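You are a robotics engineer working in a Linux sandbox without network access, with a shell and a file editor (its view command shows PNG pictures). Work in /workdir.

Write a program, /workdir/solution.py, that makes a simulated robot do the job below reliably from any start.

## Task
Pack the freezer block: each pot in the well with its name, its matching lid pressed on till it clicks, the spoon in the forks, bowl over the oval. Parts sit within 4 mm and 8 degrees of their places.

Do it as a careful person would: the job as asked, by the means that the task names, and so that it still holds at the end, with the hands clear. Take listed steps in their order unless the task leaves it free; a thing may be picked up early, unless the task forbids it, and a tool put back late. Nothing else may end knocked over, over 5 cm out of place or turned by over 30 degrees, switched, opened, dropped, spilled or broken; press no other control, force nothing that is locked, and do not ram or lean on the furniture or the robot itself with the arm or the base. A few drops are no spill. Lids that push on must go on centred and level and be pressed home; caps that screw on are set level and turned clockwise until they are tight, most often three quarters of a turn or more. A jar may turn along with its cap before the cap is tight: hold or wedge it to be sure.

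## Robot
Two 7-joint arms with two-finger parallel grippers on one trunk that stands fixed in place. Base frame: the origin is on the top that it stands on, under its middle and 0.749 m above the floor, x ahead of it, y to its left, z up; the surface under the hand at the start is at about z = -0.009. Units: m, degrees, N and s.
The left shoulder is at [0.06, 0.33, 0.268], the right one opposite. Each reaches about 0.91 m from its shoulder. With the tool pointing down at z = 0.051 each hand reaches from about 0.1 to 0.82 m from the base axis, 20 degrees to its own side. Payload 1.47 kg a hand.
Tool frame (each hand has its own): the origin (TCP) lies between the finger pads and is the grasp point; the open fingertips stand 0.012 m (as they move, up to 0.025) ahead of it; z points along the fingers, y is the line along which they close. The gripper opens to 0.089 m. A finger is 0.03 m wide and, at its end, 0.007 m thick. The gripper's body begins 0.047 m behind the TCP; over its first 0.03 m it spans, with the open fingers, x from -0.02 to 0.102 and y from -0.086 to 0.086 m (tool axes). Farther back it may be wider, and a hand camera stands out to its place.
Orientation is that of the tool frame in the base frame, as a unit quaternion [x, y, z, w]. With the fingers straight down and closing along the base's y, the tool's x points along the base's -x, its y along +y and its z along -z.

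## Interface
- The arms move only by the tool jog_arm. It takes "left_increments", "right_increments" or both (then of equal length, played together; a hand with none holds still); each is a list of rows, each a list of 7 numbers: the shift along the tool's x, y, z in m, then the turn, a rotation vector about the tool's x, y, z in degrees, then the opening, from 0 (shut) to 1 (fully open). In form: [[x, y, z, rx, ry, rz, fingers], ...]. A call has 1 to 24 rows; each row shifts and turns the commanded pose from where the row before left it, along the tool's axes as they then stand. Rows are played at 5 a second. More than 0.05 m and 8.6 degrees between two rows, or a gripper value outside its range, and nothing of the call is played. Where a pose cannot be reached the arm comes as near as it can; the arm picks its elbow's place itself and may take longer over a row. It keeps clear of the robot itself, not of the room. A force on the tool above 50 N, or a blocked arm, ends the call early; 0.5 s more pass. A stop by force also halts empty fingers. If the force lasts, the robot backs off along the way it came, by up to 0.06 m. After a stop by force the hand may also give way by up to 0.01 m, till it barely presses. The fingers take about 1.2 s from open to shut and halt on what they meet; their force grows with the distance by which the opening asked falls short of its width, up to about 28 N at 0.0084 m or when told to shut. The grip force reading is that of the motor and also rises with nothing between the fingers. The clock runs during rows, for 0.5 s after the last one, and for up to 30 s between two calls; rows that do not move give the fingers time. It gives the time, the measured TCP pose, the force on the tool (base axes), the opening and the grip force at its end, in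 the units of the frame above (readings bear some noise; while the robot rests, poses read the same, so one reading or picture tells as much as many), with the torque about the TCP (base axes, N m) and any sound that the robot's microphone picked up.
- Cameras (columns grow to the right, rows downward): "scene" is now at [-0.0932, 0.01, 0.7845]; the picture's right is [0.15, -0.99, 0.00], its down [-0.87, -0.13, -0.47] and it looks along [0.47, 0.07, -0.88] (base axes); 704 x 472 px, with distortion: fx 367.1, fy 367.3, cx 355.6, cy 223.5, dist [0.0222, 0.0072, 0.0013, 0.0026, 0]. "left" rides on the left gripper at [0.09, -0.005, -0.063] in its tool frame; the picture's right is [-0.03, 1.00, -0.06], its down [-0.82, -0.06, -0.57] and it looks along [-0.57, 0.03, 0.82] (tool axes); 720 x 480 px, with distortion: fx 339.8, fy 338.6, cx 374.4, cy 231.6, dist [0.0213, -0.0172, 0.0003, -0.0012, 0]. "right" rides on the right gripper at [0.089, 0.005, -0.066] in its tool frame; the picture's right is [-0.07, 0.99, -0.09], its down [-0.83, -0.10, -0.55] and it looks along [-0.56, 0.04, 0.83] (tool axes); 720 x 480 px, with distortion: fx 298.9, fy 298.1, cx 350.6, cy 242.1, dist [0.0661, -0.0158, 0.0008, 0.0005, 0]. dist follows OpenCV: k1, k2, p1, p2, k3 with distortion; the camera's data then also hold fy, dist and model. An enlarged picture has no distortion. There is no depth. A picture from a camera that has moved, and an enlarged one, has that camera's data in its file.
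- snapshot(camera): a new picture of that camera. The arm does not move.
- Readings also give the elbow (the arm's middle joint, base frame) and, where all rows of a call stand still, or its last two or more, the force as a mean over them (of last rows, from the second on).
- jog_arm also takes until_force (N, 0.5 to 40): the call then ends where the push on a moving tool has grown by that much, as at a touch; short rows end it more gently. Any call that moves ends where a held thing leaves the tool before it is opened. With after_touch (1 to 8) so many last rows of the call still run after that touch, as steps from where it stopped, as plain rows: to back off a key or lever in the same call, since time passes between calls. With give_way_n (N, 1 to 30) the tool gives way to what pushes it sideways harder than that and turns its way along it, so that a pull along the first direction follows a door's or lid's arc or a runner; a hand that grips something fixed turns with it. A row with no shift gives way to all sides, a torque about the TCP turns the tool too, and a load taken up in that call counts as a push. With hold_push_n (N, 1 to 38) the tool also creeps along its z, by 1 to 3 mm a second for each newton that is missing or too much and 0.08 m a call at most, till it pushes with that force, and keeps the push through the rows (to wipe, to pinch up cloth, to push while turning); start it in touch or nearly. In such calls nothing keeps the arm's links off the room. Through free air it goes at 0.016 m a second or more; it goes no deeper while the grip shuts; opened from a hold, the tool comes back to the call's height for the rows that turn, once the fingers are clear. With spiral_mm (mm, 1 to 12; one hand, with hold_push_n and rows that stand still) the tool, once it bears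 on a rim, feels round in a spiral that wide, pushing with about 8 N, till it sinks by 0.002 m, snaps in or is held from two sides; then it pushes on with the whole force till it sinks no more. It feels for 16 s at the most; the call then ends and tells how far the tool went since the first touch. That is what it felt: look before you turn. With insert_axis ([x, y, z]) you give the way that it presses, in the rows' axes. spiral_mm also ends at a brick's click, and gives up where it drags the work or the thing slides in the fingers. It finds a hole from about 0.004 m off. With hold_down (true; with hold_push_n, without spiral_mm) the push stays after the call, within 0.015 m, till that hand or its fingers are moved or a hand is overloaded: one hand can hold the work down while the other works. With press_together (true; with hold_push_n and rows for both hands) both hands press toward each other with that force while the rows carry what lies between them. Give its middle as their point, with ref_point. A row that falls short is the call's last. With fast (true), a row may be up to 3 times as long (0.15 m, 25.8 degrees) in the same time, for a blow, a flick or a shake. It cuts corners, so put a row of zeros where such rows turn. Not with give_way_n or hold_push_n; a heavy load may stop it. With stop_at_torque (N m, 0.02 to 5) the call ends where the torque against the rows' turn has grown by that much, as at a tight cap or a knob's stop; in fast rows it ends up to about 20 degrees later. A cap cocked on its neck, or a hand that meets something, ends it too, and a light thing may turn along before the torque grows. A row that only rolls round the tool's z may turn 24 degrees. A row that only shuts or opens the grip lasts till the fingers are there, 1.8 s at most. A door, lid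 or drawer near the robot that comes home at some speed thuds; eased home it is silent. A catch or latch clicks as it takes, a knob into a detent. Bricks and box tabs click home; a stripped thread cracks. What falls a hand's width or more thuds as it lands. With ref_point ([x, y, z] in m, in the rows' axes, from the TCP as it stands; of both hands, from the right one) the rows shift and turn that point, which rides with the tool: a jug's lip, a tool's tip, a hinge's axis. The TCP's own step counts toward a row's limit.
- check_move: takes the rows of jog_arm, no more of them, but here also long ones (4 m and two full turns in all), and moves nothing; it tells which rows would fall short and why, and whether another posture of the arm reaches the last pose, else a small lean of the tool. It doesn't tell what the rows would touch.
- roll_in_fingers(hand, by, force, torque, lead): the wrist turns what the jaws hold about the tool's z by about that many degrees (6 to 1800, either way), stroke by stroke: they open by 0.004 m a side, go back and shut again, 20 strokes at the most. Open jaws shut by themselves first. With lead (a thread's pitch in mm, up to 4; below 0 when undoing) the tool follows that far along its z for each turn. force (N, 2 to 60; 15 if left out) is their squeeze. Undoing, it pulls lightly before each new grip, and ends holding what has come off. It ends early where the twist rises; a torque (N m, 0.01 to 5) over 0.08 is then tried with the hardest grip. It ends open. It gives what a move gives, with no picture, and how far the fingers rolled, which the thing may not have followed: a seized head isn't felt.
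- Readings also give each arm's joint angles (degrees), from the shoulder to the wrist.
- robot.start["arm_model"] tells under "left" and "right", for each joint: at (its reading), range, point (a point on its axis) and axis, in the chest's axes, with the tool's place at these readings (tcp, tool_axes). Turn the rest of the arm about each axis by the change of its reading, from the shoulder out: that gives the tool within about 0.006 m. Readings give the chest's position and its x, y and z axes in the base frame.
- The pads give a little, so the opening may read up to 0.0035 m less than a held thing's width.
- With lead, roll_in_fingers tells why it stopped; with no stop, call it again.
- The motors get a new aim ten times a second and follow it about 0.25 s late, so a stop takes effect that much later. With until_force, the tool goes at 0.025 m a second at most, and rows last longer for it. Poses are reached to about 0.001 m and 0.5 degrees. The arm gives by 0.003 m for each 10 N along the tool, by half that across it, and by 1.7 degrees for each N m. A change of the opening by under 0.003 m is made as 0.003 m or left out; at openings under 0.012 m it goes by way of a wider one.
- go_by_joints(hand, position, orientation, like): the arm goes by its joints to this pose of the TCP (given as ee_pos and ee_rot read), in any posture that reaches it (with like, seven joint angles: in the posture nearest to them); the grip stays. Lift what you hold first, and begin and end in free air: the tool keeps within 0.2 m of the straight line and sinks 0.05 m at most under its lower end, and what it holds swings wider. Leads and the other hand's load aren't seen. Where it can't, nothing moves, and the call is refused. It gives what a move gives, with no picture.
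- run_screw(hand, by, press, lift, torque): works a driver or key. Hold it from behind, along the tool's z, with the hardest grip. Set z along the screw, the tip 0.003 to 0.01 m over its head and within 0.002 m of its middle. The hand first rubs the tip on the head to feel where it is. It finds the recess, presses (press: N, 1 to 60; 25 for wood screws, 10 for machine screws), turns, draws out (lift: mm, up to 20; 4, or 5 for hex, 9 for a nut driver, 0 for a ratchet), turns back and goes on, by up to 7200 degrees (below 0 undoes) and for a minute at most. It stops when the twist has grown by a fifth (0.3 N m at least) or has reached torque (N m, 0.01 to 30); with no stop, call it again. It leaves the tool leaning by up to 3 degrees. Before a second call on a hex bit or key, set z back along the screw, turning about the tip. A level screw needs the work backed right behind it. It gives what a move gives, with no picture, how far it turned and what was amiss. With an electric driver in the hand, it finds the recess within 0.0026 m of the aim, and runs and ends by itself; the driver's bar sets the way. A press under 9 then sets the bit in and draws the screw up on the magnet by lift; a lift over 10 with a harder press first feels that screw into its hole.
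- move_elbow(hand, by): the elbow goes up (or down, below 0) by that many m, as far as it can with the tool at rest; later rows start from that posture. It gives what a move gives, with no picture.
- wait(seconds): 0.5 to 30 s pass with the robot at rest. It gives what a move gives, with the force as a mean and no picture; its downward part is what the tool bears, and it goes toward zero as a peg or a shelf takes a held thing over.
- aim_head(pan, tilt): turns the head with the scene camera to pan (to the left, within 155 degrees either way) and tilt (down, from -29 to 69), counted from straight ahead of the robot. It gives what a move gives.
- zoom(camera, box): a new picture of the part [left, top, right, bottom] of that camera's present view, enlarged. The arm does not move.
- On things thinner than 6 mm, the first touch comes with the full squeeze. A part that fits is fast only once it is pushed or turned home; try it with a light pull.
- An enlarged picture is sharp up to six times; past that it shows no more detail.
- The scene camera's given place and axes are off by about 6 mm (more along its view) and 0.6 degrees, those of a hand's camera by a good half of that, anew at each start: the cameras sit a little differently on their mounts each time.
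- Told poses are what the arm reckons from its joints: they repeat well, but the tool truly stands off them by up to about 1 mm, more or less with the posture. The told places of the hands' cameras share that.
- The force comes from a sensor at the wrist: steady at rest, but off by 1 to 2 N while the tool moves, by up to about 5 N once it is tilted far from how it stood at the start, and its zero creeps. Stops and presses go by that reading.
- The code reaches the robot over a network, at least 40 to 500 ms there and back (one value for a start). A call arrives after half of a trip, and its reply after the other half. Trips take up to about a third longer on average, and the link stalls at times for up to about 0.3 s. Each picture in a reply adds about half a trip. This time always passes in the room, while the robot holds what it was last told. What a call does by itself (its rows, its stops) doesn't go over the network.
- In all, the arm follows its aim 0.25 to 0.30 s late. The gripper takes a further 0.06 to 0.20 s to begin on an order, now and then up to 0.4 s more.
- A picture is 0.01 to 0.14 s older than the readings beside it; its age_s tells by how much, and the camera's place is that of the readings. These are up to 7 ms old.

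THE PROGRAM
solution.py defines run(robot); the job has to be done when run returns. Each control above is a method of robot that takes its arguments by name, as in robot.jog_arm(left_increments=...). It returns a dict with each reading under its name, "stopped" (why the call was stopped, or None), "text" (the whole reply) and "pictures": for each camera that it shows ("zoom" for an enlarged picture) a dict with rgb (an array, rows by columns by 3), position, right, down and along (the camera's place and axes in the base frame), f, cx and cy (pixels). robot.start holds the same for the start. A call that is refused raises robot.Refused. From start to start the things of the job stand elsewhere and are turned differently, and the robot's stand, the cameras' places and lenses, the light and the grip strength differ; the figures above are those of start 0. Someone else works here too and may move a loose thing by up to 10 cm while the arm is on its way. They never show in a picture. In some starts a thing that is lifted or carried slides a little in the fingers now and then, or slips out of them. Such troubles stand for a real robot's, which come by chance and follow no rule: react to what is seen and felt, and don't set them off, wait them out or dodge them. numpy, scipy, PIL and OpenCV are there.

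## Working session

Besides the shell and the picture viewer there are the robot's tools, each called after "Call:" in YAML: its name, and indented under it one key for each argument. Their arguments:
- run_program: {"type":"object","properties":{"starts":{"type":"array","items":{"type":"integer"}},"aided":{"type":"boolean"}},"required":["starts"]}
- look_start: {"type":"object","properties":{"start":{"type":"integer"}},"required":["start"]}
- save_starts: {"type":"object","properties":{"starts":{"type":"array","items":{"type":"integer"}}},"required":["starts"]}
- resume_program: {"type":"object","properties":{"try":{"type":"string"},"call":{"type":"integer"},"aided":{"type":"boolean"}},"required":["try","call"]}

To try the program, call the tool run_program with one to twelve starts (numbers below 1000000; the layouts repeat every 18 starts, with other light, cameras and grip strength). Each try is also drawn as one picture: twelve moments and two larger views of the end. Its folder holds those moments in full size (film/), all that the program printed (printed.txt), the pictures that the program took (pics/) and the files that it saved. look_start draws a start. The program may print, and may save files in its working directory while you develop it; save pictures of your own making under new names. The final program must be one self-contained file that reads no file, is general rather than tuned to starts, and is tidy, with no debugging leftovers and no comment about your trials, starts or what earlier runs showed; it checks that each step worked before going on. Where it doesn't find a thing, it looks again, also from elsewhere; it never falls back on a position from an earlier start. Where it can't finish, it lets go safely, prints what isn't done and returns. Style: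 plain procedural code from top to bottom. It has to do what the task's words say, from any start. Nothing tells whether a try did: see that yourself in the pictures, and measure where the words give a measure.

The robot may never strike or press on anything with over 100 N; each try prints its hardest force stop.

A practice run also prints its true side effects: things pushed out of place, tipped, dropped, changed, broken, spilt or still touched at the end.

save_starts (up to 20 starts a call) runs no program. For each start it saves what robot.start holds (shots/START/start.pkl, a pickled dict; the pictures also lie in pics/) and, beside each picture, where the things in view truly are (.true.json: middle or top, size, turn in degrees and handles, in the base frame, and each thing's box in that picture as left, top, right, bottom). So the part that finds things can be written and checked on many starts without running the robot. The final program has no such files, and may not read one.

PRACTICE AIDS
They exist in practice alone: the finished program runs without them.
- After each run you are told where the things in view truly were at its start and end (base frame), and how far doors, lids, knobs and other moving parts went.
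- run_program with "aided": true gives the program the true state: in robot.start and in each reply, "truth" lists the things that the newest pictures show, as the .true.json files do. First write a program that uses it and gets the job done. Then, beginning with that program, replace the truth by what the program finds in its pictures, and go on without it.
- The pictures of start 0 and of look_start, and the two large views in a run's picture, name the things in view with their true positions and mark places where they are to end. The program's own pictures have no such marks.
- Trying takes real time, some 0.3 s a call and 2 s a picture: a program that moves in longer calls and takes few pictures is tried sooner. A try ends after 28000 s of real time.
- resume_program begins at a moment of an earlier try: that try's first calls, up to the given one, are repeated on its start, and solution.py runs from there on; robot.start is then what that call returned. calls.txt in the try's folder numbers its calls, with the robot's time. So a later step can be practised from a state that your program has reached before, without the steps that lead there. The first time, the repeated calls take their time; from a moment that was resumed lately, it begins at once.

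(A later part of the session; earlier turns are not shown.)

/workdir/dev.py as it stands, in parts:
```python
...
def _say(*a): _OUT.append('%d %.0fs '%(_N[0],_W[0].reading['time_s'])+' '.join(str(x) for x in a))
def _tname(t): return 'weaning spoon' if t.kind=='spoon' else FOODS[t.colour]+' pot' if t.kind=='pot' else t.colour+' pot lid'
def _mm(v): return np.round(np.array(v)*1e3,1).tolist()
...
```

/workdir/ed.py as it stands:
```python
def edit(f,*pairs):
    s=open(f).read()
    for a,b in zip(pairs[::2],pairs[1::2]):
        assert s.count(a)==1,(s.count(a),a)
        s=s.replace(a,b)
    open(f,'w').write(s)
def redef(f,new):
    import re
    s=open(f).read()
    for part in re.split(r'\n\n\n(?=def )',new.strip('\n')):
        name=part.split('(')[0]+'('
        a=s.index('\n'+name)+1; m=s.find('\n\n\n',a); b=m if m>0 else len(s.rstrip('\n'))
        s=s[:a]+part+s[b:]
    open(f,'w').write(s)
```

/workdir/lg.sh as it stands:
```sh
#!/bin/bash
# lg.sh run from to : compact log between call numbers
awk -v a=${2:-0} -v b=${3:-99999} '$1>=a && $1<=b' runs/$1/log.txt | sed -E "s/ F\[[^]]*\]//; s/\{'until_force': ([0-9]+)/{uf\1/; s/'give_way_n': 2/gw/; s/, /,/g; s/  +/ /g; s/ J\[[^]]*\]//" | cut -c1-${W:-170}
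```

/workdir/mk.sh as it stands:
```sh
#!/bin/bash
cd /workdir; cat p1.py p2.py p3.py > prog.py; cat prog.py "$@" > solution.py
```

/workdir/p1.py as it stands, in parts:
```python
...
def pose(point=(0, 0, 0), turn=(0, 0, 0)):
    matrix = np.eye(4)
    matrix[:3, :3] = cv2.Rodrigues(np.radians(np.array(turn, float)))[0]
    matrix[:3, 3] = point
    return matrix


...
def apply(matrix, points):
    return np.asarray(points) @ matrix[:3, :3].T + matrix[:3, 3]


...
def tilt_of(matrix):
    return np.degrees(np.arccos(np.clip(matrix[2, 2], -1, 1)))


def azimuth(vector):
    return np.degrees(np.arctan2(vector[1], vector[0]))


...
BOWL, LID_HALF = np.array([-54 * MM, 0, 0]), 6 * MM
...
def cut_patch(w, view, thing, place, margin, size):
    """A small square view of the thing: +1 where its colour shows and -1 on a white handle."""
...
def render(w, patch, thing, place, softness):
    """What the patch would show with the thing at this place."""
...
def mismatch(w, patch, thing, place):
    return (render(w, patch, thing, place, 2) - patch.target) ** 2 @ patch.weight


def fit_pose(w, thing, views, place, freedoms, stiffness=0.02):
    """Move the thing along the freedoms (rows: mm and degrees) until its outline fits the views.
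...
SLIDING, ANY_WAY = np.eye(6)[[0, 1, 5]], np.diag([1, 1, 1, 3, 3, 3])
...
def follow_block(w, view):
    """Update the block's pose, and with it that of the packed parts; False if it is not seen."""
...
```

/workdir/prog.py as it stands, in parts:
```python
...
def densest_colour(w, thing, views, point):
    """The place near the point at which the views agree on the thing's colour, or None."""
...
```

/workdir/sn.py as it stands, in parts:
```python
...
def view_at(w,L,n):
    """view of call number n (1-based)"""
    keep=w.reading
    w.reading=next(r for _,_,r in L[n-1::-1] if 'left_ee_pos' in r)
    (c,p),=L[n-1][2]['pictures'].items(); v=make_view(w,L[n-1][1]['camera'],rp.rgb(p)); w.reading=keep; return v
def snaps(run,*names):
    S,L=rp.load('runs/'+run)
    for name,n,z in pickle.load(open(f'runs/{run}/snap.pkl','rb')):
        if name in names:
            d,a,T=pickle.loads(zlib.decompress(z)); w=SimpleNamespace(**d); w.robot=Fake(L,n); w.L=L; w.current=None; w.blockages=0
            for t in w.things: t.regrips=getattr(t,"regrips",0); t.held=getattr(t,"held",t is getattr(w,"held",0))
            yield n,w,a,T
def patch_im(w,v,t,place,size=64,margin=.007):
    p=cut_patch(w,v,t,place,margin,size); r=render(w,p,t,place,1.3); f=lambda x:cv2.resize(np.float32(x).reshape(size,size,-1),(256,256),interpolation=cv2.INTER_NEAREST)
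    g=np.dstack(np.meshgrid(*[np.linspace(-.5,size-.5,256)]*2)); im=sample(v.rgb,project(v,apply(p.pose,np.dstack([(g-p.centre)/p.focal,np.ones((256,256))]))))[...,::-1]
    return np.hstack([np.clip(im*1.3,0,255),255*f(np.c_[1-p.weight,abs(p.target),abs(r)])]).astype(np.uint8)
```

```bash
cd /workdir && for s in 1 3 8; do echo == $s; W=150 ./lg.sh 020_start$s | grep -E 'PLAN|PACKED|FAILED|INSPECT|STOP|REFUSED|SWING|MOVED|CLOSE|CHECK|SPOILT' | head -70; done
```

```text
== 1
56 74s PLAN pea pot ('right',[52.8,0.55,0.03,117.2,0.0,60.0,0.0])
72 109s INSPECT True pea pot [171.1,151.7,21.8] tilt 0.0 TUMBLED err [0.1,-0.3,0.8] truetilt 0 0.14
74 119s PLAN pea pot ('left',[-62.37,0.33,0.03,-7.63,-0.0,-27.0,-0.0])
96 158s INSPECT True pea pot [134.1,-109.5,23.6] tilt 90.0 TUMBLED err [0.1,-0.5,0.6] truetilt 87 0.58
98 169s PLAN pea pot ('left',[-87.99,0.44,0.04,-95.47,0.0,-10.0,-0.0])
119 204s INSPECT True pea pot [135.6,-105.7,21.8] tilt 180.0 TUMBLED err [-0.4,-0.7,0.8] truetilt 180 0.07
119 204s SPOILT pea pot [135.6,-105.7,21.8] tilt 180.0 err [-0.4,-0.7,0.8] truetilt 180
121 217s PLAN pea pot ('left',[-57.86,0.56,0.03,-132.14,0.0,60.0,0.0])
143 259s INSPECT True pea pot [135.1,-106.2,22.3] tilt 87.9 TUMBLED err [-0.9,-0.2,-0.7] truetilt 87 0.1
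145 270s PLAN pea pot ('left',[-81.71,0.44,0.04,-122.46,0.0,0.0,0.0])
166 305s INSPECT True pea pot [133.8,-108.0,21.8] tilt 0.0 TUMBLED err [-0.2,-0.0,0.8] truetilt 0 0.06
168 313s PLAN pea pot ('left',[-80.44,0.44,0.05,0.44,0.0,-0.0,0.0])
184 354s PACKED pea pot [404.4,56.2,29.3] tilt 0.0 err [-0.6,-0.8,0.3] truetilt 0
187 361s PLAN tomato pot ('left',[9.82,0.31,0.03,-29.82,-0.0,-27.0,-0.0])
209 400s INSPECT True tomato pot [163.6,-77.9,23.5] tilt 90.0 TUMBLED err [-0.4,0.1,0.5] truetilt 87 0.36
209 400s SPOILT tomato pot [163.6,-77.9,23.5] tilt 90.0 err [-0.4,0.1,0.5] truetilt 87
211 412s PLAN tomato pot ('left',[-52.0,0.55,0.03,-135.04,0.0,60.0,0.0])
226 436s PACKED tomato pot [327.4,56.8,29.3] tilt 0.0 err [0.4,-0.2,0.3] truetilt 0
231 447s PLAN pea lid ('right',[-1.03,0.48,0.03,1.03,0.0,0.0,0.0])
252 481s INSPECT True pea lid [516.6,-49.4,5.9] tilt 0.0 TUMBLED err [-0.4,-0.4,0.9] truetilt 0 0.04
261 504s PLAN pea lid ('right',[31.57,0.54,0.03,-1.57,0.0,0.0,-0.0])
282 535s INSPECT True pea lid [516.4,-49.9,5.9] tilt 0.0 TUMBLED err [-0.6,0.1,0.9] truetilt 0 0.04
291 558s PLAN pea lid ('right',[31.54,0.54,0.03,-1.54,0.0,0.0,-0.0])
312 589s INSPECT True pea lid [515.8,-50.3,5.9] tilt 0.0 TUMBLED err [-0.2,-0.3,0.9] truetilt 0 0.04
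321 611s PLAN pea lid ('right',[31.54,0.53,0.03,-1.54,0.0,0.0,-0.0])
342 642s INSPECT True pea lid [516.1,-50.0,5.9] tilt 0.0 TUMBLED err [0.1,-0.0,0.9] truetilt 0 0.04
348 656s SPOILT pea lid [516.1,-50.0,5.9] tilt 0.0 err [0.1,-0.0,0.9] truetilt 0
352 666s PLAN pea lid ('left',[-39.8,0.59,0.03,-0.2,0.0,0.0,-0.0])
373 701s PACKED pea lid [404.7,56.0,50.9] tilt 0.0 err [-1.3,0.0,-0.1] truetilt 0
377 710s PLAN spoon ('right',[27.4,0.3,0.03,56.9,0.0,0.0,0.0])
399 750s INSPECT True spoon [360.7,-215.3,6.9] tilt 0.0 TUMBLED err [-0.3,-0.3,0.9] truetilt 0 yawerr 0.2 0.73
401 758s PLAN spoon ('right',[16.84,0.32,0.03,76.34,0.0,0.0,0.0])
422 794s INSPECT True spoon [357.4,-214.3,6.9] tilt 0.0 TUMBLED err [-0.6,-0.3,0.9] truetilt 0 yawerr -0.3 0.14
424 802s PLAN spoon ('right',[17.31,0.31,0.03,70.35,0.0,0.0,0.0])
445 837s INSPECT True spoon [361.6,-216.7,6.9] tilt 0.0 TUMBLED err [-0.4,-0.7,0.9] truetilt 0 yawerr -0.2 0.74
447 845s PLAN spoon ('right',[16.57,0.32,0.03,75.22,0.0,0.0,0.0])
468 880s INSPECT True spoon [361.7,-216.9,6.9] tilt 0.0 TUMBLED err [-0.3,0.1,0.9] truetilt 0 yawerr -0.7 0.74
468 880s SPOILT spoon [361.7,-216.9,6.9] tilt 0.0 err [-0.3,0.1,0.9] truetilt 0 yawerr -0.7
470 888s PLAN spoon ('right',[33.76,0.36,0.03,57.57,-0.0,-27.0,-0.0])
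484 911s PACKED spoon [267.8,56.7,29.3] tilt 0.0 err [-0.2,-1.3,0.3] truetilt 0 yawerr 0.1
489 917s CHECK ['carrot pot','beetroot pot','pumpkin pot','lentil pot','carrot lid','beetroot lid','pumpkin lid','tomato lid','lentil lid']
491 917s CHECK ['carrot pot','beetroot pot','pumpkin pot','lentil pot','carrot lid','beetroot lid','pumpkin lid','tomato lid','lentil lid']
493 917s CHECK ['carrot pot','beetroot pot','pumpkin pot','lentil pot','carrot lid','beetroot lid','pumpkin lid','tomato lid','lentil lid']
== 3
57 56s PLAN pea pot ('left',[4.68,0.31,0.02,125.32,-0.0,45.0,-0.0])
79 92s INSPECT True pea pot [388.7,328.9,18.2] tilt 90.0 TUMBLED err [-0.3,-0.1,0.2] truetilt 87 0.09
81 102s PLAN pea pot ('left',[35.78,0.22,0.03,-75.51,-0.0,45.0,0.0])
89 111s INSPECT True pea pot [389.1,328.7,16.9] tilt 88.0 TUMBLED err [0.1,-0.3,-1.1] truetilt 87 0.61
91 121s PLAN pea pot ('left',[35.72,0.22,0.03,-75.69,0.0,45.0,-0.0])
99 130s INSPECT True pea pot [388.7,329.0,18.2] tilt 90.0 TUMBLED err [-0.3,-0.0,0.2] truetilt 87 0.09
101 140s PLAN pea pot ('left',[35.76,0.22,0.03,-75.4,0.0,45.0,0.0])
109 149s INSPECT True pea pot [388.9,328.8,18.2] tilt 90.0 TUMBLED err [-0.1,-0.2,0.2] truetilt 87 0.61
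111 158s PLAN pea pot ('left',[14.77,0.26,0.03,-54.59,0.0,20.0,-0.0])
120 168s STOP stopped in row 5 (left hand): the held thing left the tool; the commanded pose is now the measured one
129 181s INSPECT True pea pot [390.9,331.9,16.7] tilt 88.1 TUMBLED err [0.9,-0.1,-1.3] truetilt 87 0.58
131 191s PLAN pea pot ('left',[35.55,0.21,0.03,-73.15,0.0,45.0,-0.0])
139 200s INSPECT True pea pot [390.8,331.8,16.8] tilt 88.1 TUMBLED err [0.8,-0.2,-1.2] truetilt 87 0.1
141 209s PLAN pea pot ('left',[35.53,0.21,0.03,-73.13,0.0,45.0,-0.0])
149 218s INSPECT True pea pot [390.7,331.8,16.8] tilt 88.0 TUMBLED err [0.7,-0.2,-1.2] truetilt 87 0.1
151 228s PLAN pea pot ('left',[35.53,0.21,0.03,-73.05,0.0,45.0,-0.0])
159 237s INSPECT True pea pot [390.5,331.8,16.7] tilt 88.1 TUMBLED err [0.5,-0.2,-1.3] truetilt 87 0.6
161 246s PLAN pea pot ('left',[14.73,0.26,0.03,-52.18,0.0,20.0,-0.0])
182 275s INSPECT True pea pot [392.8,329.5,16.3] tilt 180.0 TUMBLED err [-0.2,0.5,-0.7] truetilt 180 0.15
182 275s SPOILT pea pot [392.8,329.5,16.3] tilt 180.0 err [-0.2,0.5,-0.7] truetilt 180
185 287s PLAN pea pot ('right',[47.51,0.61,0.02,62.49,0.0,60.0,0.0])
198 309s INSPECT True pea pot [392.7,329.5,16.3] tilt 180.0 TUMBLED err [-0.3,0.5,-0.7] truetilt 180 0.15
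200 320s PLAN pea pot ('left',[26.38,0.41,0.02,-126.38,0.0,45.0,0.0])
222 357s INSPECT True pea pot [391.1,332.7,18.3] tilt 90.0 TUMBLED err [0.1,0.7,0.3] truetilt 87 0.1
226 368s PLAN pea pot ('right',[71.76,0.62,0.03,-44.31,-0.0,32.0,0.0])
249 407s INSPECT True pea pot [267.4,-131.7,16.3] tilt 0.0 TUMBLED err [0.4,0.3,-0.7] truetilt 0 0.06
251 415s PLAN pea pot ('left',[-65.81,0.51,0.04,-4.19,0.0,0.0,-0.0])
265 433s PACKED pea pot [383.6,102.7,24.6] tilt 0.0 err [0.6,0.7,-0.4] truetilt 0
269 443s PLAN tomato pot ('right',[55.85,0.62,0.02,94.15,0.0,60.0,-0.0])
287 478s INSPECT True tomato pot [210.1,290.5,16.3] tilt 0.0 TUMBLED err [-0.9,0.5,-0.7] truetilt 0 0.06
292 492s PLAN tomato pot ('left',[-8.36,0.27,0.02,8.36,-0.0,-27.0,0.0])
315 531s INSPECT True tomato pot [265.6,-135.8,18.3] tilt 90.0 TUMBLED err [0.6,0.2,0.3] truetilt 87 0.6
315 531s SPOILT tomato pot [265.6,-135.8,18.3] tilt 90.0 err [0.6,0.2,0.3] truetilt 87
317 542s PLAN tomato pot ('left',[-39.55,0.53,0.03,-108.56,-0.0,60.0,0.0])
332 562s PACKED tomato pot [298.8,96.7,24.6] tilt 0.0 err [-0.2,-0.3,-0.4] truetilt 0
335 570s PLAN pea lid ('left',[-54.14,0.57,0.02,4.14,0.0,0.0,-0.0])
356 597s INSPECT True pea lid [392.8,-124.4,-1.5] tilt 0.0 TUMBLED err [-0.2,-0.4,-0.5] truetilt 0 0.04
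366 619s PLAN pea lid ('left',[-53.78,0.56,0.02,3.78,0.0,0.0,-0.0])
388 647s INSPECT True pea lid [393.1,-125.0,-1.5] tilt 0.0 TUMBLED err [-0.9,0.0,-0.5] truetilt 0 0.04
398 670s PLAN pea lid ('left',[-53.79,0.56,0.02,3.79,0.0,0.0,-0.0])
420 698s INSPECT True pea lid [393.4,-124.6,-1.5] tilt 0.0 TUMBLED err [-0.6,-0.6,-0.5] truetilt 0 0.04
430 722s PLAN pea lid ('left',[-53.74,0.56,0.02,3.74,0.0,0.0,-0.0])
452 751s INSPECT True pea lid [395.1,-125.0,-1.5] tilt 0.0 TUMBLED err [-0.9,0.0,-0.5] truetilt 0 0.04
458 763s SPOILT pea lid [395.1,-125.0,-1.5] tilt 0.0 err [-0.9,0.0,-0.5] truetilt 0
462 772s PLAN pea lid ('left',[-53.63,0.57,0.02,3.63,0.0,0.0,-0.0])
483 802s PACKED pea lid [383.2,102.8,48.8] tilt 0.0 err [-0.8,0.8,-0.2] truetilt 0
486 808s PLAN spoon ('left',[-69.57,0.64,0.02,-21.76,0.0,20.0,-0.0])
507 837s INSPECT True spoon [255.8,-155.7,1.2] tilt 8.0 TUMBLED err [0.8,-0.7,1.2] truetilt 0 yawerr -1.3 0.59
509 845s PLAN spoon ('left',[-68.81,0.55,0.02,-15.48,0.0,-0.0,0.0])
530 873s INSPECT True spoon [237.4,-135.3,-0.4] tilt 0.0 TUMBLED err [0.4,-0.3,-0.4] truetilt 0 yawerr -0.4 0.47
532 881s PLAN spoon ('left',[-69.88,0.52,0.02,-14.52,0.0,0.0,-0.0])
553 909s INSPECT True spoon [228.2,-140.9,-0.4] tilt 0.0 TUMBLED err [0.2,0.1,-0.4] truetilt 0 yawerr -0.1 0.73
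555 916s PLAN spoon ('left',[-69.5,0.53,0.02,16.38,0.0,0.0,-0.0])
576 944s INSPECT True spoon [231.4,-138.5,-0.4] tilt 0.0 TUMBLED err [0.4,-0.5,-0.4] truetilt 0 yawerr -0.9 0.66
576 944s SPOILT spoon [231.4,-138.5,-0.4] tilt 0.0 err [0.4,-0.5,-0.4] truetilt 0 yawerr -0.9
578 950s PLAN spoon ('left',[-69.45,0.52,0.02,8.56,0.0,0.0,0.0])
592 968s PACKED spoon [233.9,92.6,24.6] tilt 0.0 err [-0.1,0.6,-0.4] truetilt 0 yawerr -0.6
596 971s CHECK ['carrot pot','beetroot pot','pumpkin pot','lentil pot','carrot lid','beetroot lid','pumpkin lid','tomato lid','lentil lid']
598 971s CHECK ['carrot pot','beetroot pot','pumpkin pot','lentil pot','carrot lid','beetroot lid','pumpkin lid','tomato lid','lentil lid']
600 971s CHECK ['carrot pot','beetroot pot','pumpkin pot','lentil pot','carrot lid','beetroot lid','pumpkin lid','tomato lid','lentil lid']
== 8
57 58s CLOSE 3 pot [548.3,497.1] {'pot': 0.09,'lid': 0.4} 20 0.19
63 69s CLOSE 3 pot [552.0,264.4] {'pot': 0.1,'lid': 0.4} 2 0.35
70 81s CLOSE 3 pot [96.8,507.1] {'pot': 0.07,'lid': 0.4} 23 0.33
78 94s CLOSE 3 lid [172.3,-73.6] {'pot': 0.59,'lid': 0.06} 25 0.4
84 105s CLOSE 3 lid [511.5,208.0] {'pot': 0.55,'lid': 0.04} 1 0.43
91 117s CLOSE 3 lid [485.2,-0.2] {'pot': 0.57,'lid': 0.04} 23 0.23
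93 122s PLAN pea pot ('right',[63.18,0.59,0.02,96.82,-0.0,45.0,0.0])
114 155s INSPECT True pea pot [372.7,-78.8,18.0] tilt 90.0 TUMBLED err [-0.3,0.2,-0.0] truetilt 87 0.09
117 166s PLAN pea pot ('left',[-59.31,0.6,0.03,-35.22,0.0,-20.0,0.0])
138 198s INSPECT True pea pot [372.4,-76.7,16.0] tilt 180.0 TUMBLED err [-0.6,0.3,0.0] truetilt 180 0.16
138 198s SPOILT pea pot [372.4,-76.7,16.0] tilt 180.0 err [-0.6,0.3,0.0] truetilt 180
141 210s PLAN pea pot ('left',[-43.36,0.59,0.02,43.36,-0.0,-27.0,0.0])
163 246s INSPECT True pea pot [368.9,-79.9,18.0] tilt 90.0 TUMBLED err [-0.1,0.1,1.0] truetilt 87 0.57
167 257s PLAN pea pot ('left',[-67.84,0.52,0.03,-79.78,0.0,-27.0,0.0])
188 290s INSPECT True pea pot [369.7,-78.5,16.0] tilt 0.0 TUMBLED err [-0.3,0.5,0.0] truetilt 0 0.06
191 299s PLAN pea pot ('left',[-52.83,0.51,0.04,2.83,0.0,0.0,-0.0])
205 318s PACKED pea pot [402.4,272.0,24.5] tilt 0.0 err [-0.6,0.0,-0.5] truetilt 0
208 325s PLAN tomato pot ('left',[4.88,0.53,0.02,65.12,0.0,-27.0,-0.0])
229 357s INSPECT True tomato pot [600.0,307.8,18.0] tilt 90.0 TUMBLED err [-0.0,-0.2,0.0] truetilt 87 0.56
229 357s SPOILT tomato pot [600.0,307.8,18.0] tilt 90.0 err [-0.0,-0.2,0.0] truetilt 87
231 364s PLAN tomato pot ('left',[-28.99,0.58,0.02,111.37,0.0,70.0,-0.0])
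246 386s PACKED tomato pot [316.0,261.3,24.5] tilt 0.0 err [-2.0,1.3,-0.5] truetilt 0
250 396s PLAN pea lid ('right',[57.49,0.4,0.02,2.51,0.0,0.0,-0.0])
271 421s INSPECT True pea lid [287.9,29.4,-2.1] tilt 0.0 TUMBLED err [-0.1,0.4,-0.1] truetilt 0 0.03
280 441s PLAN pea lid ('right',[57.62,0.43,0.02,2.38,0.0,0.0,-0.0])
301 467s INSPECT True pea lid [291.9,28.5,-2.1] tilt 0.0 TUMBLED err [-0.1,0.5,-0.1] truetilt 0 0.02
310 487s PLAN pea lid ('right',[57.1,0.43,0.02,2.9,0.0,0.0,-0.0])
331 512s INSPECT True pea lid [293.4,28.8,-2.1] tilt 0.0 TUMBLED err [-0.6,0.8,-0.1] truetilt 0 0.03
340 533s PLAN pea lid ('right',[56.95,0.43,0.02,3.05,0.0,0.0,-0.0])
361 558s INSPECT True pea lid [302.1,30.6,-2.1] tilt 0.0 TUMBLED err [0.1,0.6,-0.1] truetilt 0 0.03
367 570s SPOILT pea lid [302.1,30.6,-2.1] tilt 0.0 err [-0.9,0.6,-0.1] truetilt 0
371 578s PLAN pea lid ('left',[-51.04,0.39,0.02,1.04,0.0,0.0,-0.0])
392 607s PACKED pea lid [402.3,272.4,49.2] tilt 0.0 err [-1.7,1.4,0.2] truetilt 0
395 613s PLAN spoon ('left',[-46.08,0.63,0.02,-17.73,0.0,0.0,-0.0])
417 645s INSPECT True spoon [379.2,71.3,4.3] tilt 90.0 TUMBLED err [0.2,0.3,1.3] truetilt 90 yawerr -0.5 0.81
419 653s PLAN spoon ('left',[-38.33,0.44,0.02,10.84,0.0,-0.0,0.0])
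440 680s INSPECT False spoon ? 0.59
453 698s INSPECT False spoon ? 0.59
476 726s FAILED spoon ?
480 731s CHECK ['carrot pot','beetroot pot','pumpkin pot','lentil pot','carrot lid','beetroot lid','pumpkin lid','tomato lid','lentil lid','spoon']
```

```bash
cd /workdir && W=170 ./lg.sh 020_start8 417 476 | grep -v survey | head -40; cat t6.py
```

```text
417 645s INSPECT True spoon [379.2,71.3,4.3] tilt 90.0 TUMBLED err [0.2,0.3,1.3] truetilt 90 yawerr -0.5 0.81
419 653s PLAN spoon ('left',[-38.33,0.44,0.02,10.84,0.0,-0.0,0.0])
420 653s track spoon [377.9,70.6,4.3] tilt 90.0 err [-1.1,-0.4,1.3] truetilt 90 yawerr 1.2 0.18
422 655s track spoon [374.9,71.8,4.3] tilt 90.0 err [-4.1,0.8,1.3] truetilt 90 yawerr 1.4 0.2
423 658s move True {uf6} left [399.3,60.3,20.7] w26.8 off [0.4,0.0,0.2]
424 660s pick True left [399.2,60.2,20.8] w14.9
425 660s held [-24.8,-1.9,16.9] change [2.2,-2.0,0.6] 1.2 spoon [377.8,72.7,3.7] tilt 90.0 err [-1.2,1.7,0.7] truetilt 90 yawerr -0.6 0.13
429 663s held [-30.4,-1.6,20.8] change [-5.6,0.3,3.9] 1.9 spoon [356.7,41.3,13.9] tilt 90.1 err [-0.3,6.3,-3.1] truetilt 90 yawerr -1.2 0.36
430 666s move False {uf4} left [359.6,11.8,21.6] w14.9 off [0.6,0.2,9.7]
440 680s INSPECT False spoon ? 0.59
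447 687s sight scene [('lid',[-0.08,0.93],0.32,26,0.21),('lid',[-0.09,0.88],0.41,27,0.22),('lid',[0.55,0.91],0.35,25,0.18),('spoon',[0.36,0.04],0.1,-13,0.17),('lid',[0.33
447 687s walls [ 3. -87. 93.] [0.77 0.46 0.97]
453 698s INSPECT False spoon ? 0.59
460 705s sight scene [('lid',[-0.08,0.93],0.32,26,0.21),('lid',[0.55,0.91],0.35,25,0.17),('lid',[-0.09,0.88],0.41,27,0.22),('lid',[0.34,0.96],0.45,26,0.18),('lid',[0.32,0
461 705s sight left [('lid',[-0.0,0.93],0.34,20,0.18),('lid',[0.63,0.91],0.39,20,0.19),('lid',[0.03,0.88],0.38,20,0.18),('lid',[0.22,0.96],0.65,20,0.16),('lid',[0.17,0.96
470 717s sight right [('lid',[-0.53,-0.23],0.57,22,0.16),('lid',[-0.56,-0.25],0.47,23,0.16)]
474 722s sight left [('lid',[0.53,0.94],0.38,20,0.15),('lid',[-0.01,0.95],0.35,21,0.13),('lid',[0.5,0.91],0.46,20,0.15),('lid',[-0.62,0.7],0.58,19,0.18),('lid',[0.02,0.92
476 726s sight left [('lid',[-0.1,0.95],0.41,19,0.13),('lid',[0.43,0.96],0.5,21,0.19),('lid',[0.32,0.91],0.6,21,0.19),('lid',[0.36,0.93],0.57,22,0.2),('lid',[-0.7,0.1],0.
476 726s walls [ 3. -87. 93.] [0.77 0.46 0.97]
476 726s FAILED spoon ?
from sn import *
import sys,time
def cv(w,point):
    n=w.robot.n; V=[]
    while len(V)<3 and w.L[n][0]!='check_move' and w.L[n][1].get('camera')!='scene':
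        n+=1
        if w.L[n-1][0]=='snapshot': V.append(view_at(w,w.L,n)); w.T.update({x['name']:x for x in w.L[n-1][2].get('truth',[])})
    return V
prog.close_views=cv
for run in sys.argv[1:]:
    for n,w,a,T in snaps(run,'inspect'):
        if run=='016_start13' and n>760: break
        t,=a; w.T=T; t0=time.time(); r=inspect(w,t); tt=T.get(tname(t))
        print(run,n,name_of(t),r,r and ((t.pose[:3,3]-(tt['centre'] if tt else 0))*1e3,round(tilt_of(t.pose)),bool(is_seated(w,t))),tt and tt['tilt'],round(time.time()-t0))
```

```bash
cd /workdir && cat > t8.py <<'E'
from sn import *
import sys
run='020_start8'
for n,w,a,T in snaps(run,'inspect'):
    if n<425 or n>440: continue
    t,=a; V=[]; k=n
    while len(V)<3:
        k+=1
        if w.L[k-1][0]=='snapshot': V.append(view_at(w,w.L,k)); T.update({x['name']:x for x in w.L[k-1][2].get('truth',[])})
    tt=T['weaning spoon']; print(n,tt, t.pose)
    place=pose(tt['centre'],(0,0,tt['yaw']))
    ims=[]
    for roll in (0,90,180,270):
        p,m=fit_pose(w,t,V,place@pose(turn=(roll,0,0)),ANY_WAY); print(roll,m,p[:3,3],tilt_of(p))
    p=place
    cv2.imwrite('v/a.png',np.vstack([patch_im(w,v,t,p,96) for v in V]))
    pt=np.r_[t.pose[:2,3],w.table+.02]; t.pose=None
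    print(densest_colour(w,t,V,pt),apply(place,BOWL*w.scale))
E
./mk.sh dev.py; python3 t8.py
```

```text
432 {'name': 'weaning spoon', 'centre': [0.358, 0.036, 0.003], 'size': [0.148, 0.025, 0.015], 'yaw': -83.0, 'tilt': 90, 'foot_top_z': [-0.013, 0.018]} [[ 0.12  0.   -0.99  0.36]
 [-0.99  0.   -0.12  0.04]
 [ 0.    1.    0.    0.  ]
 [ 0.    0.    0.    1.  ]]
0 0.19078813778287929 [0.36 0.04 0.  ] 19.466234032887524
90 0.17302220204981883 [0.36 0.04 0.  ] 83.80423864645246
180 0.19672247692222705 [0.36 0.04 0.  ] 160.61335635093334
270 0.14490158358065927 [0.36 0.04 0.  ] 93.56347543761065
[0.35 0.09 0.  ] [0.35 0.09 0.  ]
```

View /workdir/v/a.png

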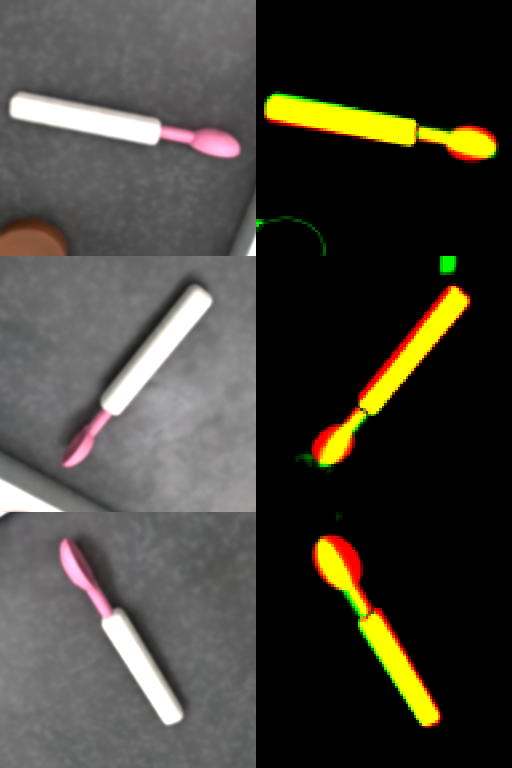

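```bash
cd /workdir && cat >> t8.py <<'E'
    thing=t; views=V
    print('follow',[follow_block(w,v) for v in V[:1]],w.block[:3,3])
    middle=densest_colour(w,t,V,pt); print(middle)
    guesses = [pose(middle, (0, 0, yaw)) @ pose(-BOWL * w.scale, (roll, 0, 0)) for yaw, roll in product(range(0, 360, 15), (0, 90, 180, 270))]
    patches = [cut_patch(w, view, thing, pose(middle), 0.05, 64) for view in views]
    guesses.sort(key=lambda guess: sum(mismatch(w, patch, thing, guess) for patch in patches))
    for g in guesses[:8]:
        p,m=fit_pose(w,t,V,g,ANY_WAY); print(round(azimuth(g[:,0])),round(tilt_of(g)),[round(mismatch(w,patch,t,g)) for patch in patches],'->',m,p[:3,3]*1e3,tilt_of(p))
E
python3 t8.py | tail -11; python3 t6.py 020_start8 | tail -3
```

```text
[0.35 0.09 0.  ] [0.35 0.09 0.  ]
follow [True] [0.36 0.27 0.02]
[0.35 0.09 0.  ]
90 90 [124, 133, 88] -> 0.5953969566266849 [345.56 145.24   6.85] 90.0875228198653
105 90 [126, 131, 88] -> 0.595242660615688 [344.08 145.26   6.95] 89.83966614621569
105 90 [124, 134, 93] -> 0.6205503253168294 [340.25 144.48   5.69] 89.38811082477055
90 90 [122, 134, 95] -> 0.6347810777214681 [342.48 143.39   5.63] 88.61472497066816
75 90 [127, 139, 95] -> 0.6012046244992326 [346.68 145.48   4.83] 90.54349981539794
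120 90 [132, 135, 95] -> 0.5900362023902902 [343.96 145.77   6.82] 90.60728909573722
120 90 [130, 138, 99] -> 0.6224261957628398 [339.48 144.36   5.28] 90.06297146449415
75 90 [125, 140, 102] -> 0.6235671591555939 [342.04 143.93   6.47] 89.42017564058035
020_start8 409 spoon True (array([0.23, 0.28, 1.31]), 90, False) 90 7
020_start8 432 spoon False False 90 8
020_start8 447 spoon False False 90 7
```

```bash
cd /workdir && cat >> t8.py <<'E'
    g=pose(middle,(0,0,-83))@pose(-BOWL*w.scale,(90,0,0))
    print([round(mismatch(w,patch,t,g)) for patch in patches])
    for yaw in (-90,-75): print([round(mismatch(w,patch,t,pose(middle,(0,0,yaw))@pose(-BOWL*w.scale,(90,0,0)))) for patch in patches])
    f=lambda x:cv2.resize(np.float32(x).reshape(64,64,-1),(256,256),interpolation=cv2.INTER_NEAREST)
    cv2.imwrite('v/a.png',np.hstack([255*f(np.c_[1-p.dark,abs(p.target),abs(render(w,p,t,g,2))]) for p in patches]))
E
python3 t8.py | tail -3
```

```text
[15, 52, 22]
[113, 181, 90]
[110, 184, 107][ WARN:0@11.329] global loadsave.cpp:1063 imwrite_ Unsupported depth image for selected encoder is fallbacked to CV_8U.
```

View /workdir/v/a.png

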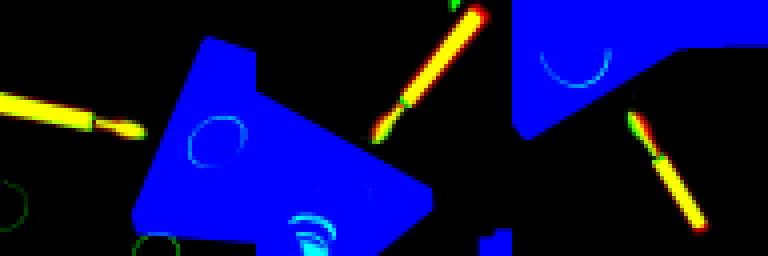

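```bash
cd /workdir && python3 - <<'E'
from ed import *
edit('p3.py',"product(range(0, 360, 15), (0, 90, 180, 270))","product(range(0, 360, 4), (0, 90, 180, 270))")
E
./mk.sh dev.py; python3 t6.py 020_start8 | tail -3
```

```text
020_start8 409 spoon True (array([0.16, 0.3 , 1.31]), 90, False) 90 6
020_start8 432 spoon True (array([-1.09, -0.25,  1.31]), 90, False) 90 6
020_start8 447 spoon True (array([-0.88, -0.18,  1.31]), 90, False) 90 6
```

Call:
run_program:
  starts: [4,8,2,6,7,10]
  aided: true

```text
start 4: the program ran to its end; ended at 863 s after 641 calls; force stops 0; side effects: none; picture: runs/021_start4/film.png
truly, at the start (base frame, m): freezer block middle [0.219, 0.026, 0.012], turned -81.0 degrees; carrot pot middle [0.599, 0.12, 0.017], turned -132.0 degrees; pea pot middle [0.435, 0.384, 0.017], turned -1.0 degrees; beetroot pot middle [0.586, 0.275, 0.017], turned -36.0 degrees; pumpkin pot middle [0.231, 0.374, 0.017], turned -6.0 degrees; tomato pot middle [0.157, 0.249, 0.017], turned -44.0 degrees; lentil pot middle [0.306, 0.227, 0.017], turned 140.0 degrees; weaning spoon middle [0.321, -0.427, 0.0], turned -10.0 degrees; orange pot lid middle [0.487, -0.166, -0.001], turned -77.0 degrees; green pot lid middle [0.4, -0.172, -0.001], turned 141.0 degrees; purple pot lid middle [0.389, 0.256, -0.001], turned 45.0 degrees; yellow pot lid middle [0.25, -0.285, -0.001], turned -166.0 degrees; red pot lid middle [0.595, 0.009, -0.001], turned 45.0 degrees; brown pot lid middle [0.395, -0.038, -0.001], turned 115.0 degrees; desk calendar middle [0.649, 0.578, 0.053], turned -61.0 degrees
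truly, at the end (base frame, m): freezer block middle [0.219, 0.026, 0.012], turned -81.0 degrees; carrot pot middle [0.272, 0.123, 0.026], turned -157.0 degrees; pea pot middle [0.286, 0.036, 0.026], turned -70.0 degrees; beetroot pot middle [0.299, -0.049, 0.026], turned -88.0 degrees; pumpkin pot middle [0.185, 0.108, 0.026], turned -101.0 degrees; tomato pot middle [0.198, 0.023, 0.026], turned -42.0 degrees; lentil pot middle [0.211, -0.062, 0.026], turned 135.0 degrees; weaning spoon middle [0.13, 0.013, 0.026], turned -81.0 degrees; orange pot lid middle [0.272, 0.123, 0.051], turned -42.0 degrees; green pot lid middle [0.286, 0.036, 0.051], turned 134.0 degrees; purple pot lid middle [0.299, -0.049, 0.051], turned 47.0 degrees; yellow pot lid middle [0.185, 0.108, 0.051], turned -127.0 degrees; red pot lid middle [0.198, 0.023, 0.051], turned 71.0 degrees; brown pot lid middle [0.178, -0.046, 0.042], turned 98.0 degrees
Not done: lentil lid
calls 641 cpu 69

start 8: the program ran to its end; ended at 535 s after 366 calls; force stops 0; side effects: none; picture: runs/021_start8/film.png
truly, at the start (base frame, m): freezer block middle [0.338, 0.263, 0.012], turned -82.0 degrees; pea pot middle [0.153, 0.255, 0.016], turned -19.0 degrees; beetroot pot middle [0.497, 0.378, 0.016], turned -85.0 degrees; pumpkin pot middle [0.357, 0.604, 0.016], turned 79.0 degrees; tomato pot middle [0.552, 0.264, 0.016], turned -104.0 degrees; lentil pot middle [0.549, 0.497, 0.016], turned 71.0 degrees; weaning spoon middle [0.506, -0.142, 0.0], turned 117.0 degrees; orange pot lid middle [0.172, -0.074, -0.002], turned -150.0 degrees; green pot lid middle [0.278, 0.009, -0.002], turned -158.0 degrees; purple pot lid middle [0.516, 0.072, -0.002], turned 172.0 degrees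; yellow pot lid middle [0.103, 0.037, -0.002], turned 3.0 degrees; red pot lid middle [0.512, 0.208, -0.002], turned -36.0 degrees; brown pot lid middle [0.485, -0.001, -0.002], turned -39.0 degrees; desk calendar middle [0.629, 0.739, 0.056], turned -37.0 degrees
truly, at the end (base frame, m): freezer block middle [0.339, 0.263, 0.012], turned -82.0 degrees; carrot pot middle [0.392, 0.356, 0.025], turned 48.0 degrees; pea pot middle [0.404, 0.272, 0.025], turned -58.0 degrees; beetroot pot middle [0.415, 0.188, 0.025], turned -132.0 degrees; pumpkin pot middle [0.307, 0.344, 0.025], turned 57.0 degrees; tomato pot middle [0.319, 0.261, 0.025], turned -108.0 degrees; lentil pot middle [0.329, 0.177, 0.025], turned 18.0 degrees; weaning spoon middle [0.251, 0.253, 0.025], turned -83.0 degrees; orange pot lid middle [0.392, 0.356, 0.049], turned -85.0 degrees; green pot lid middle [0.404, 0.272, 0.049], turned -137.0 degrees; purple pot lid middle [0.415, 0.188, 0.049], turned 176.0 degrees; yellow pot lid middle [0.307, 0.344, 0.049], turned 46.0 degrees; red pot lid middle [0.319, 0.261, 0.049], turned -54.0 degrees; brown pot lid middle [0.329, 0.177, 0.049], turned -27.0 degrees
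The freezer block is packed.
calls 366 cpu 40

start 2: the program ran to its end; ended at 482 s after 343 calls; force stops 0; side effects: none; picture: runs/021_start2/film.png
truly, at the start (base frame, m): freezer block middle [0.306, 0.035, 0.013], turned -72.0 degrees; carrot pot middle [0.486, -0.055, 0.018], turned 1.0 degrees; pea pot middle [0.566, 0.091, 0.018], turned -163.0 degrees; beetroot pot middle [0.478, 0.082, 0.018], turned -177.0 degrees; pumpkin pot middle [0.511, 0.277, 0.018], turned -122.0 degrees; tomato pot middle [0.074, 0.135, 0.018], turned -22.0 degrees; lentil pot middle [0.388, 0.264, 0.018], turned -164.0 degrees; weaning spoon middle [0.549, -0.509, 0.001], turned 138.0 degrees; orange pot lid middle [0.615, -0.265, 0.0], turned -163.0 degrees; green pot lid middle [0.572, -0.024, 0.0], turned 154.0 degrees; purple pot lid middle [0.467, -0.278, 0.0], turned 89.0 degrees; yellow pot lid middle [0.276, -0.316, 0.0], turned 76.0 degrees; red pot lid middle [0.215, -0.193, 0.0], turned 124.0 degrees; brown pot lid middle [0.434, -0.429, 0.0], turned -58.0 degrees; desk calendar middle [0.662, 0.458, 0.059], turned -38.0 degrees
truly, at the end (base frame, m): freezer block middle [0.305, 0.035, 0.013], turned -72.0 degrees; carrot pot middle [0.341, 0.133, 0.026], turned 7.0 degrees; pea pot middle [0.366, 0.055, 0.026], turned -177.0 degrees; beetroot pot middle [0.391, -0.023, 0.026], turned 170.0 degrees; pumpkin pot middle [0.26, 0.107, 0.026], turned 179.0 degrees; tomato pot middle [0.286, 0.028, 0.026], turned 8.0 degrees; lentil pot middle [0.312, -0.049, 0.026], turned 177.0 degrees; weaning spoon middle [0.223, 0.009, 0.026], turned -72.0 degrees; orange pot lid middle [0.341, 0.133, 0.05], turned -63.0 degrees; green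 pot lid middle [0.366, 0.055, 0.05], turned -169.0 degrees; purple pot lid middle [0.391, -0.023, 0.05], turned 150.0 degrees; yellow pot lid middle [0.26, 0.107, 0.05], turned 110.0 degrees; red pot lid middle [0.286, 0.028, 0.05], turned 150.0 degrees; brown pot lid middle [0.312, -0.049, 0.05], turned 21.0 degrees
The freezer block is packed.
calls 343 cpu 42

start 6: the program ran to its end; ended at 527 s after 342 calls; force stops 0; side effects: none; picture: runs/021_start6/film.png
truly, at the start (base frame, m): freezer block middle [0.359, 0.05, 0.017], turned -95.0 degrees; carrot pot middle [0.303, 0.288, 0.021], turned -117.0 degrees; pea pot middle [0.166, 0.064, 0.021], turned 144.0 degrees; beetroot pot middle [0.515, 0.214, 0.021], turned -104.0 degrees; pumpkin pot middle [0.429, 0.313, 0.021], turned 35.0 degrees; tomato pot middle [0.144, 0.211, 0.021], turned -3.0 degrees; lentil pot middle [0.596, 0.269, 0.021], turned -171.0 degrees; weaning spoon middle [0.402, -0.271, 0.004], turned 76.0 degrees; orange pot lid middle [0.313, -0.22, 0.003], turned 132.0 degrees; green pot lid middle [0.514, 0.044, 0.003], turned 153.0 degrees; purple pot lid middle [0.499, -0.281, 0.003], turned -150.0 degrees; yellow pot lid middle [0.312, -0.128, 0.003], turned 46.0 degrees; red pot lid middle [0.192, -0.173, 0.003], turned -78.0 degrees; brown pot lid middle [0.531, -0.13, 0.003], turned -33.0 degrees
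truly, at the end (base frame, m): freezer block middle [0.357, 0.048, 0.017], turned -94.0 degrees; carrot pot middle [0.43, 0.128, 0.03], turned -139.0 degrees; pea pot middle [0.424, 0.043, 0.03], turned 114.0 degrees; beetroot pot middle [0.418, -0.041, 0.03], turned -140.0 degrees; pumpkin pot middle [0.342, 0.135, 0.03], turned -8.0 degrees; tomato pot middle [0.337, 0.049, 0.03], turned -26.0 degrees; lentil pot middle [0.33, -0.035, 0.03], turned 143.0 degrees; weaning spoon middle [0.268, 0.055, 0.03], turned -94.0 degrees; orange pot lid middle [0.43, 0.128, 0.055], turned 154.0 degrees; green pot lid middle [0.424, 0.043, 0.055], turned 118.0 degrees; purple pot lid middle [0.418, -0.041, 0.055], turned -112.0 degrees; yellow pot lid middle [0.342, 0.135, 0.055], turned 73.0 degrees; red pot lid middle [0.337, 0.049, 0.055], turned -55.0 degrees; brown pot lid middle [0.33, -0.035, 0.055], turned -11.0 degrees
The freezer block is packed.
calls 342 cpu 42

start 7: the program ran to its end; ended at 1093 s after 749 calls; force stops 0; side effects: none; picture: runs/021_start7/film.png
truly, at the start (base frame, m): freezer block middle [0.266, -0.197, 0.011], turned 147.0 degrees; carrot pot middle [0.221, 0.063, 0.015], turned -51.0 degrees; pea pot middle [0.469, 0.074, 0.015], turned 152.0 degrees; beetroot pot middle [0.153, 0.033, 0.015], turned 145.0 degrees; pumpkin pot middle [0.381, -0.009, 0.015], turned 56.0 degrees; tomato pot middle [0.221, 0.19, 0.015], turned -75.0 degrees; lentil pot middle [0.409, 0.187, 0.015], turned 11.0 degrees; weaning spoon middle [0.518, -0.581, -0.001], turned 127.0 degrees; orange pot lid middle [0.379, -0.642, -0.002], turned -101.0 degrees; green pot lid middle [0.473, -0.148, -0.002], turned 58.0 degrees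; purple pot lid middle [0.568, -0.283, -0.002], turned -104.0 degrees; red pot lid middle [0.396, -0.463, -0.002], turned 94.0 degrees; brown pot lid middle [0.61, -0.431, -0.002], turned -168.0 degrees
truly, at the end (base frame, m): freezer block middle [0.267, -0.197, 0.011], turned 147.0 degrees; carrot pot middle [0.3, -0.292, 0.023], turned -105.0 degrees; pea pot middle [0.234, -0.25, 0.023], turned 122.0 degrees; beetroot pot middle [0.167, -0.207, 0.023], turned 158.0 degrees; pumpkin pot middle [0.344, -0.224, 0.023], turned 25.0 degrees; tomato pot middle [0.278, -0.181, 0.023], turned -152.0 degrees; lentil pot middle [0.211, -0.137, 0.023], turned -67.0 degrees; weaning spoon middle [0.312, -0.128, 0.023], turned 147.0 degrees; orange pot lid middle [0.3, -0.292, 0.046], turned -59.0 degrees; green pot lid middle [0.234, -0.25, 0.046], turned 19.0 degrees; purple pot lid middle [0.167, -0.207, 0.047], turned 124.0 degrees; yellow pot lid middle [0.344, -0.224, 0.046], turned 95.0 degrees; red pot lid middle [0.278, -0.181, 0.046], turned 134.0 degrees; brown pot lid middle [0.211, -0.137, 0.046], turned -99.0 degrees
Not done: beetroot pot, beetroot lid
calls 749 cpu 103

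start 10: the program ran to its end; ended at 645 s after 360 calls; force stops 0; side effects: none; picture: runs/021_start10/film.png
truly, at the start (base frame, m): freezer block middle [0.237, -0.001, 0.017], turned 91.0 degrees; carrot pot middle [0.271, 0.295, 0.022], turned 2.0 degrees; pea pot middle [0.409, 0.157, 0.022], turned -58.0 degrees; beetroot pot middle [0.472, 0.059, 0.022], turned -78.0 degrees; pumpkin pot middle [0.2, 0.195, 0.022], turned -146.0 degrees; tomato pot middle [0.314, 0.188, 0.022], turned -55.0 degrees; lentil pot middle [0.388, 0.284, 0.022], turned -32.0 degrees; weaning spoon middle [0.389, -0.374, 0.005], turned 153.0 degrees; orange pot lid middle [0.51, -0.159, 0.004], turned 146.0 degrees; green pot lid middle [0.162, -0.228, 0.004], turned -102.0 degrees; purple pot lid middle [0.276, -0.251, 0.004], turned -85.0 degrees; yellow pot lid middle [0.464, -0.235, 0.004], turned -130.0 degrees; red pot lid middle [0.399, -0.094, 0.004], turned -39.0 degrees; brown pot lid middle [0.482, -0.024, 0.004], turned 152.0 degrees
truly, at the end (base frame, m): freezer block middle [0.238, -0.001, 0.017], turned 91.0 degrees; carrot pot middle [0.174, -0.087, 0.031], turned -40.0 degrees; pea pot middle [0.172, -0.003, 0.031], turned -107.0 degrees; beetroot pot middle [0.17, 0.081, 0.031], turned -45.0 degrees; pumpkin pot middle [0.261, -0.085, 0.031], turned -169.0 degrees; tomato pot middle [0.259, -0.001, 0.031], turned -56.0 degrees; lentil pot middle [0.257, 0.085, 0.031], turned -80.0 degrees; weaning spoon middle [0.327, 0.002, 0.031], turned 91.0 degrees; orange pot lid middle [0.174, -0.087, 0.055], turned 173.0 degrees; green pot lid middle [0.172, -0.003, 0.055], turned -99.0 degrees; purple pot lid middle [0.17,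 0.081, 0.055], turned -104.0 degrees; yellow pot lid middle [0.261, -0.085, 0.055], turned -89.0 degrees; red pot lid middle [0.259, -0.001, 0.055], turned -61.0 degrees; brown pot lid middle [0.257, 0.085, 0.055], turned 158.0 degrees
The freezer block is packed.
calls 360 cpu 46
```

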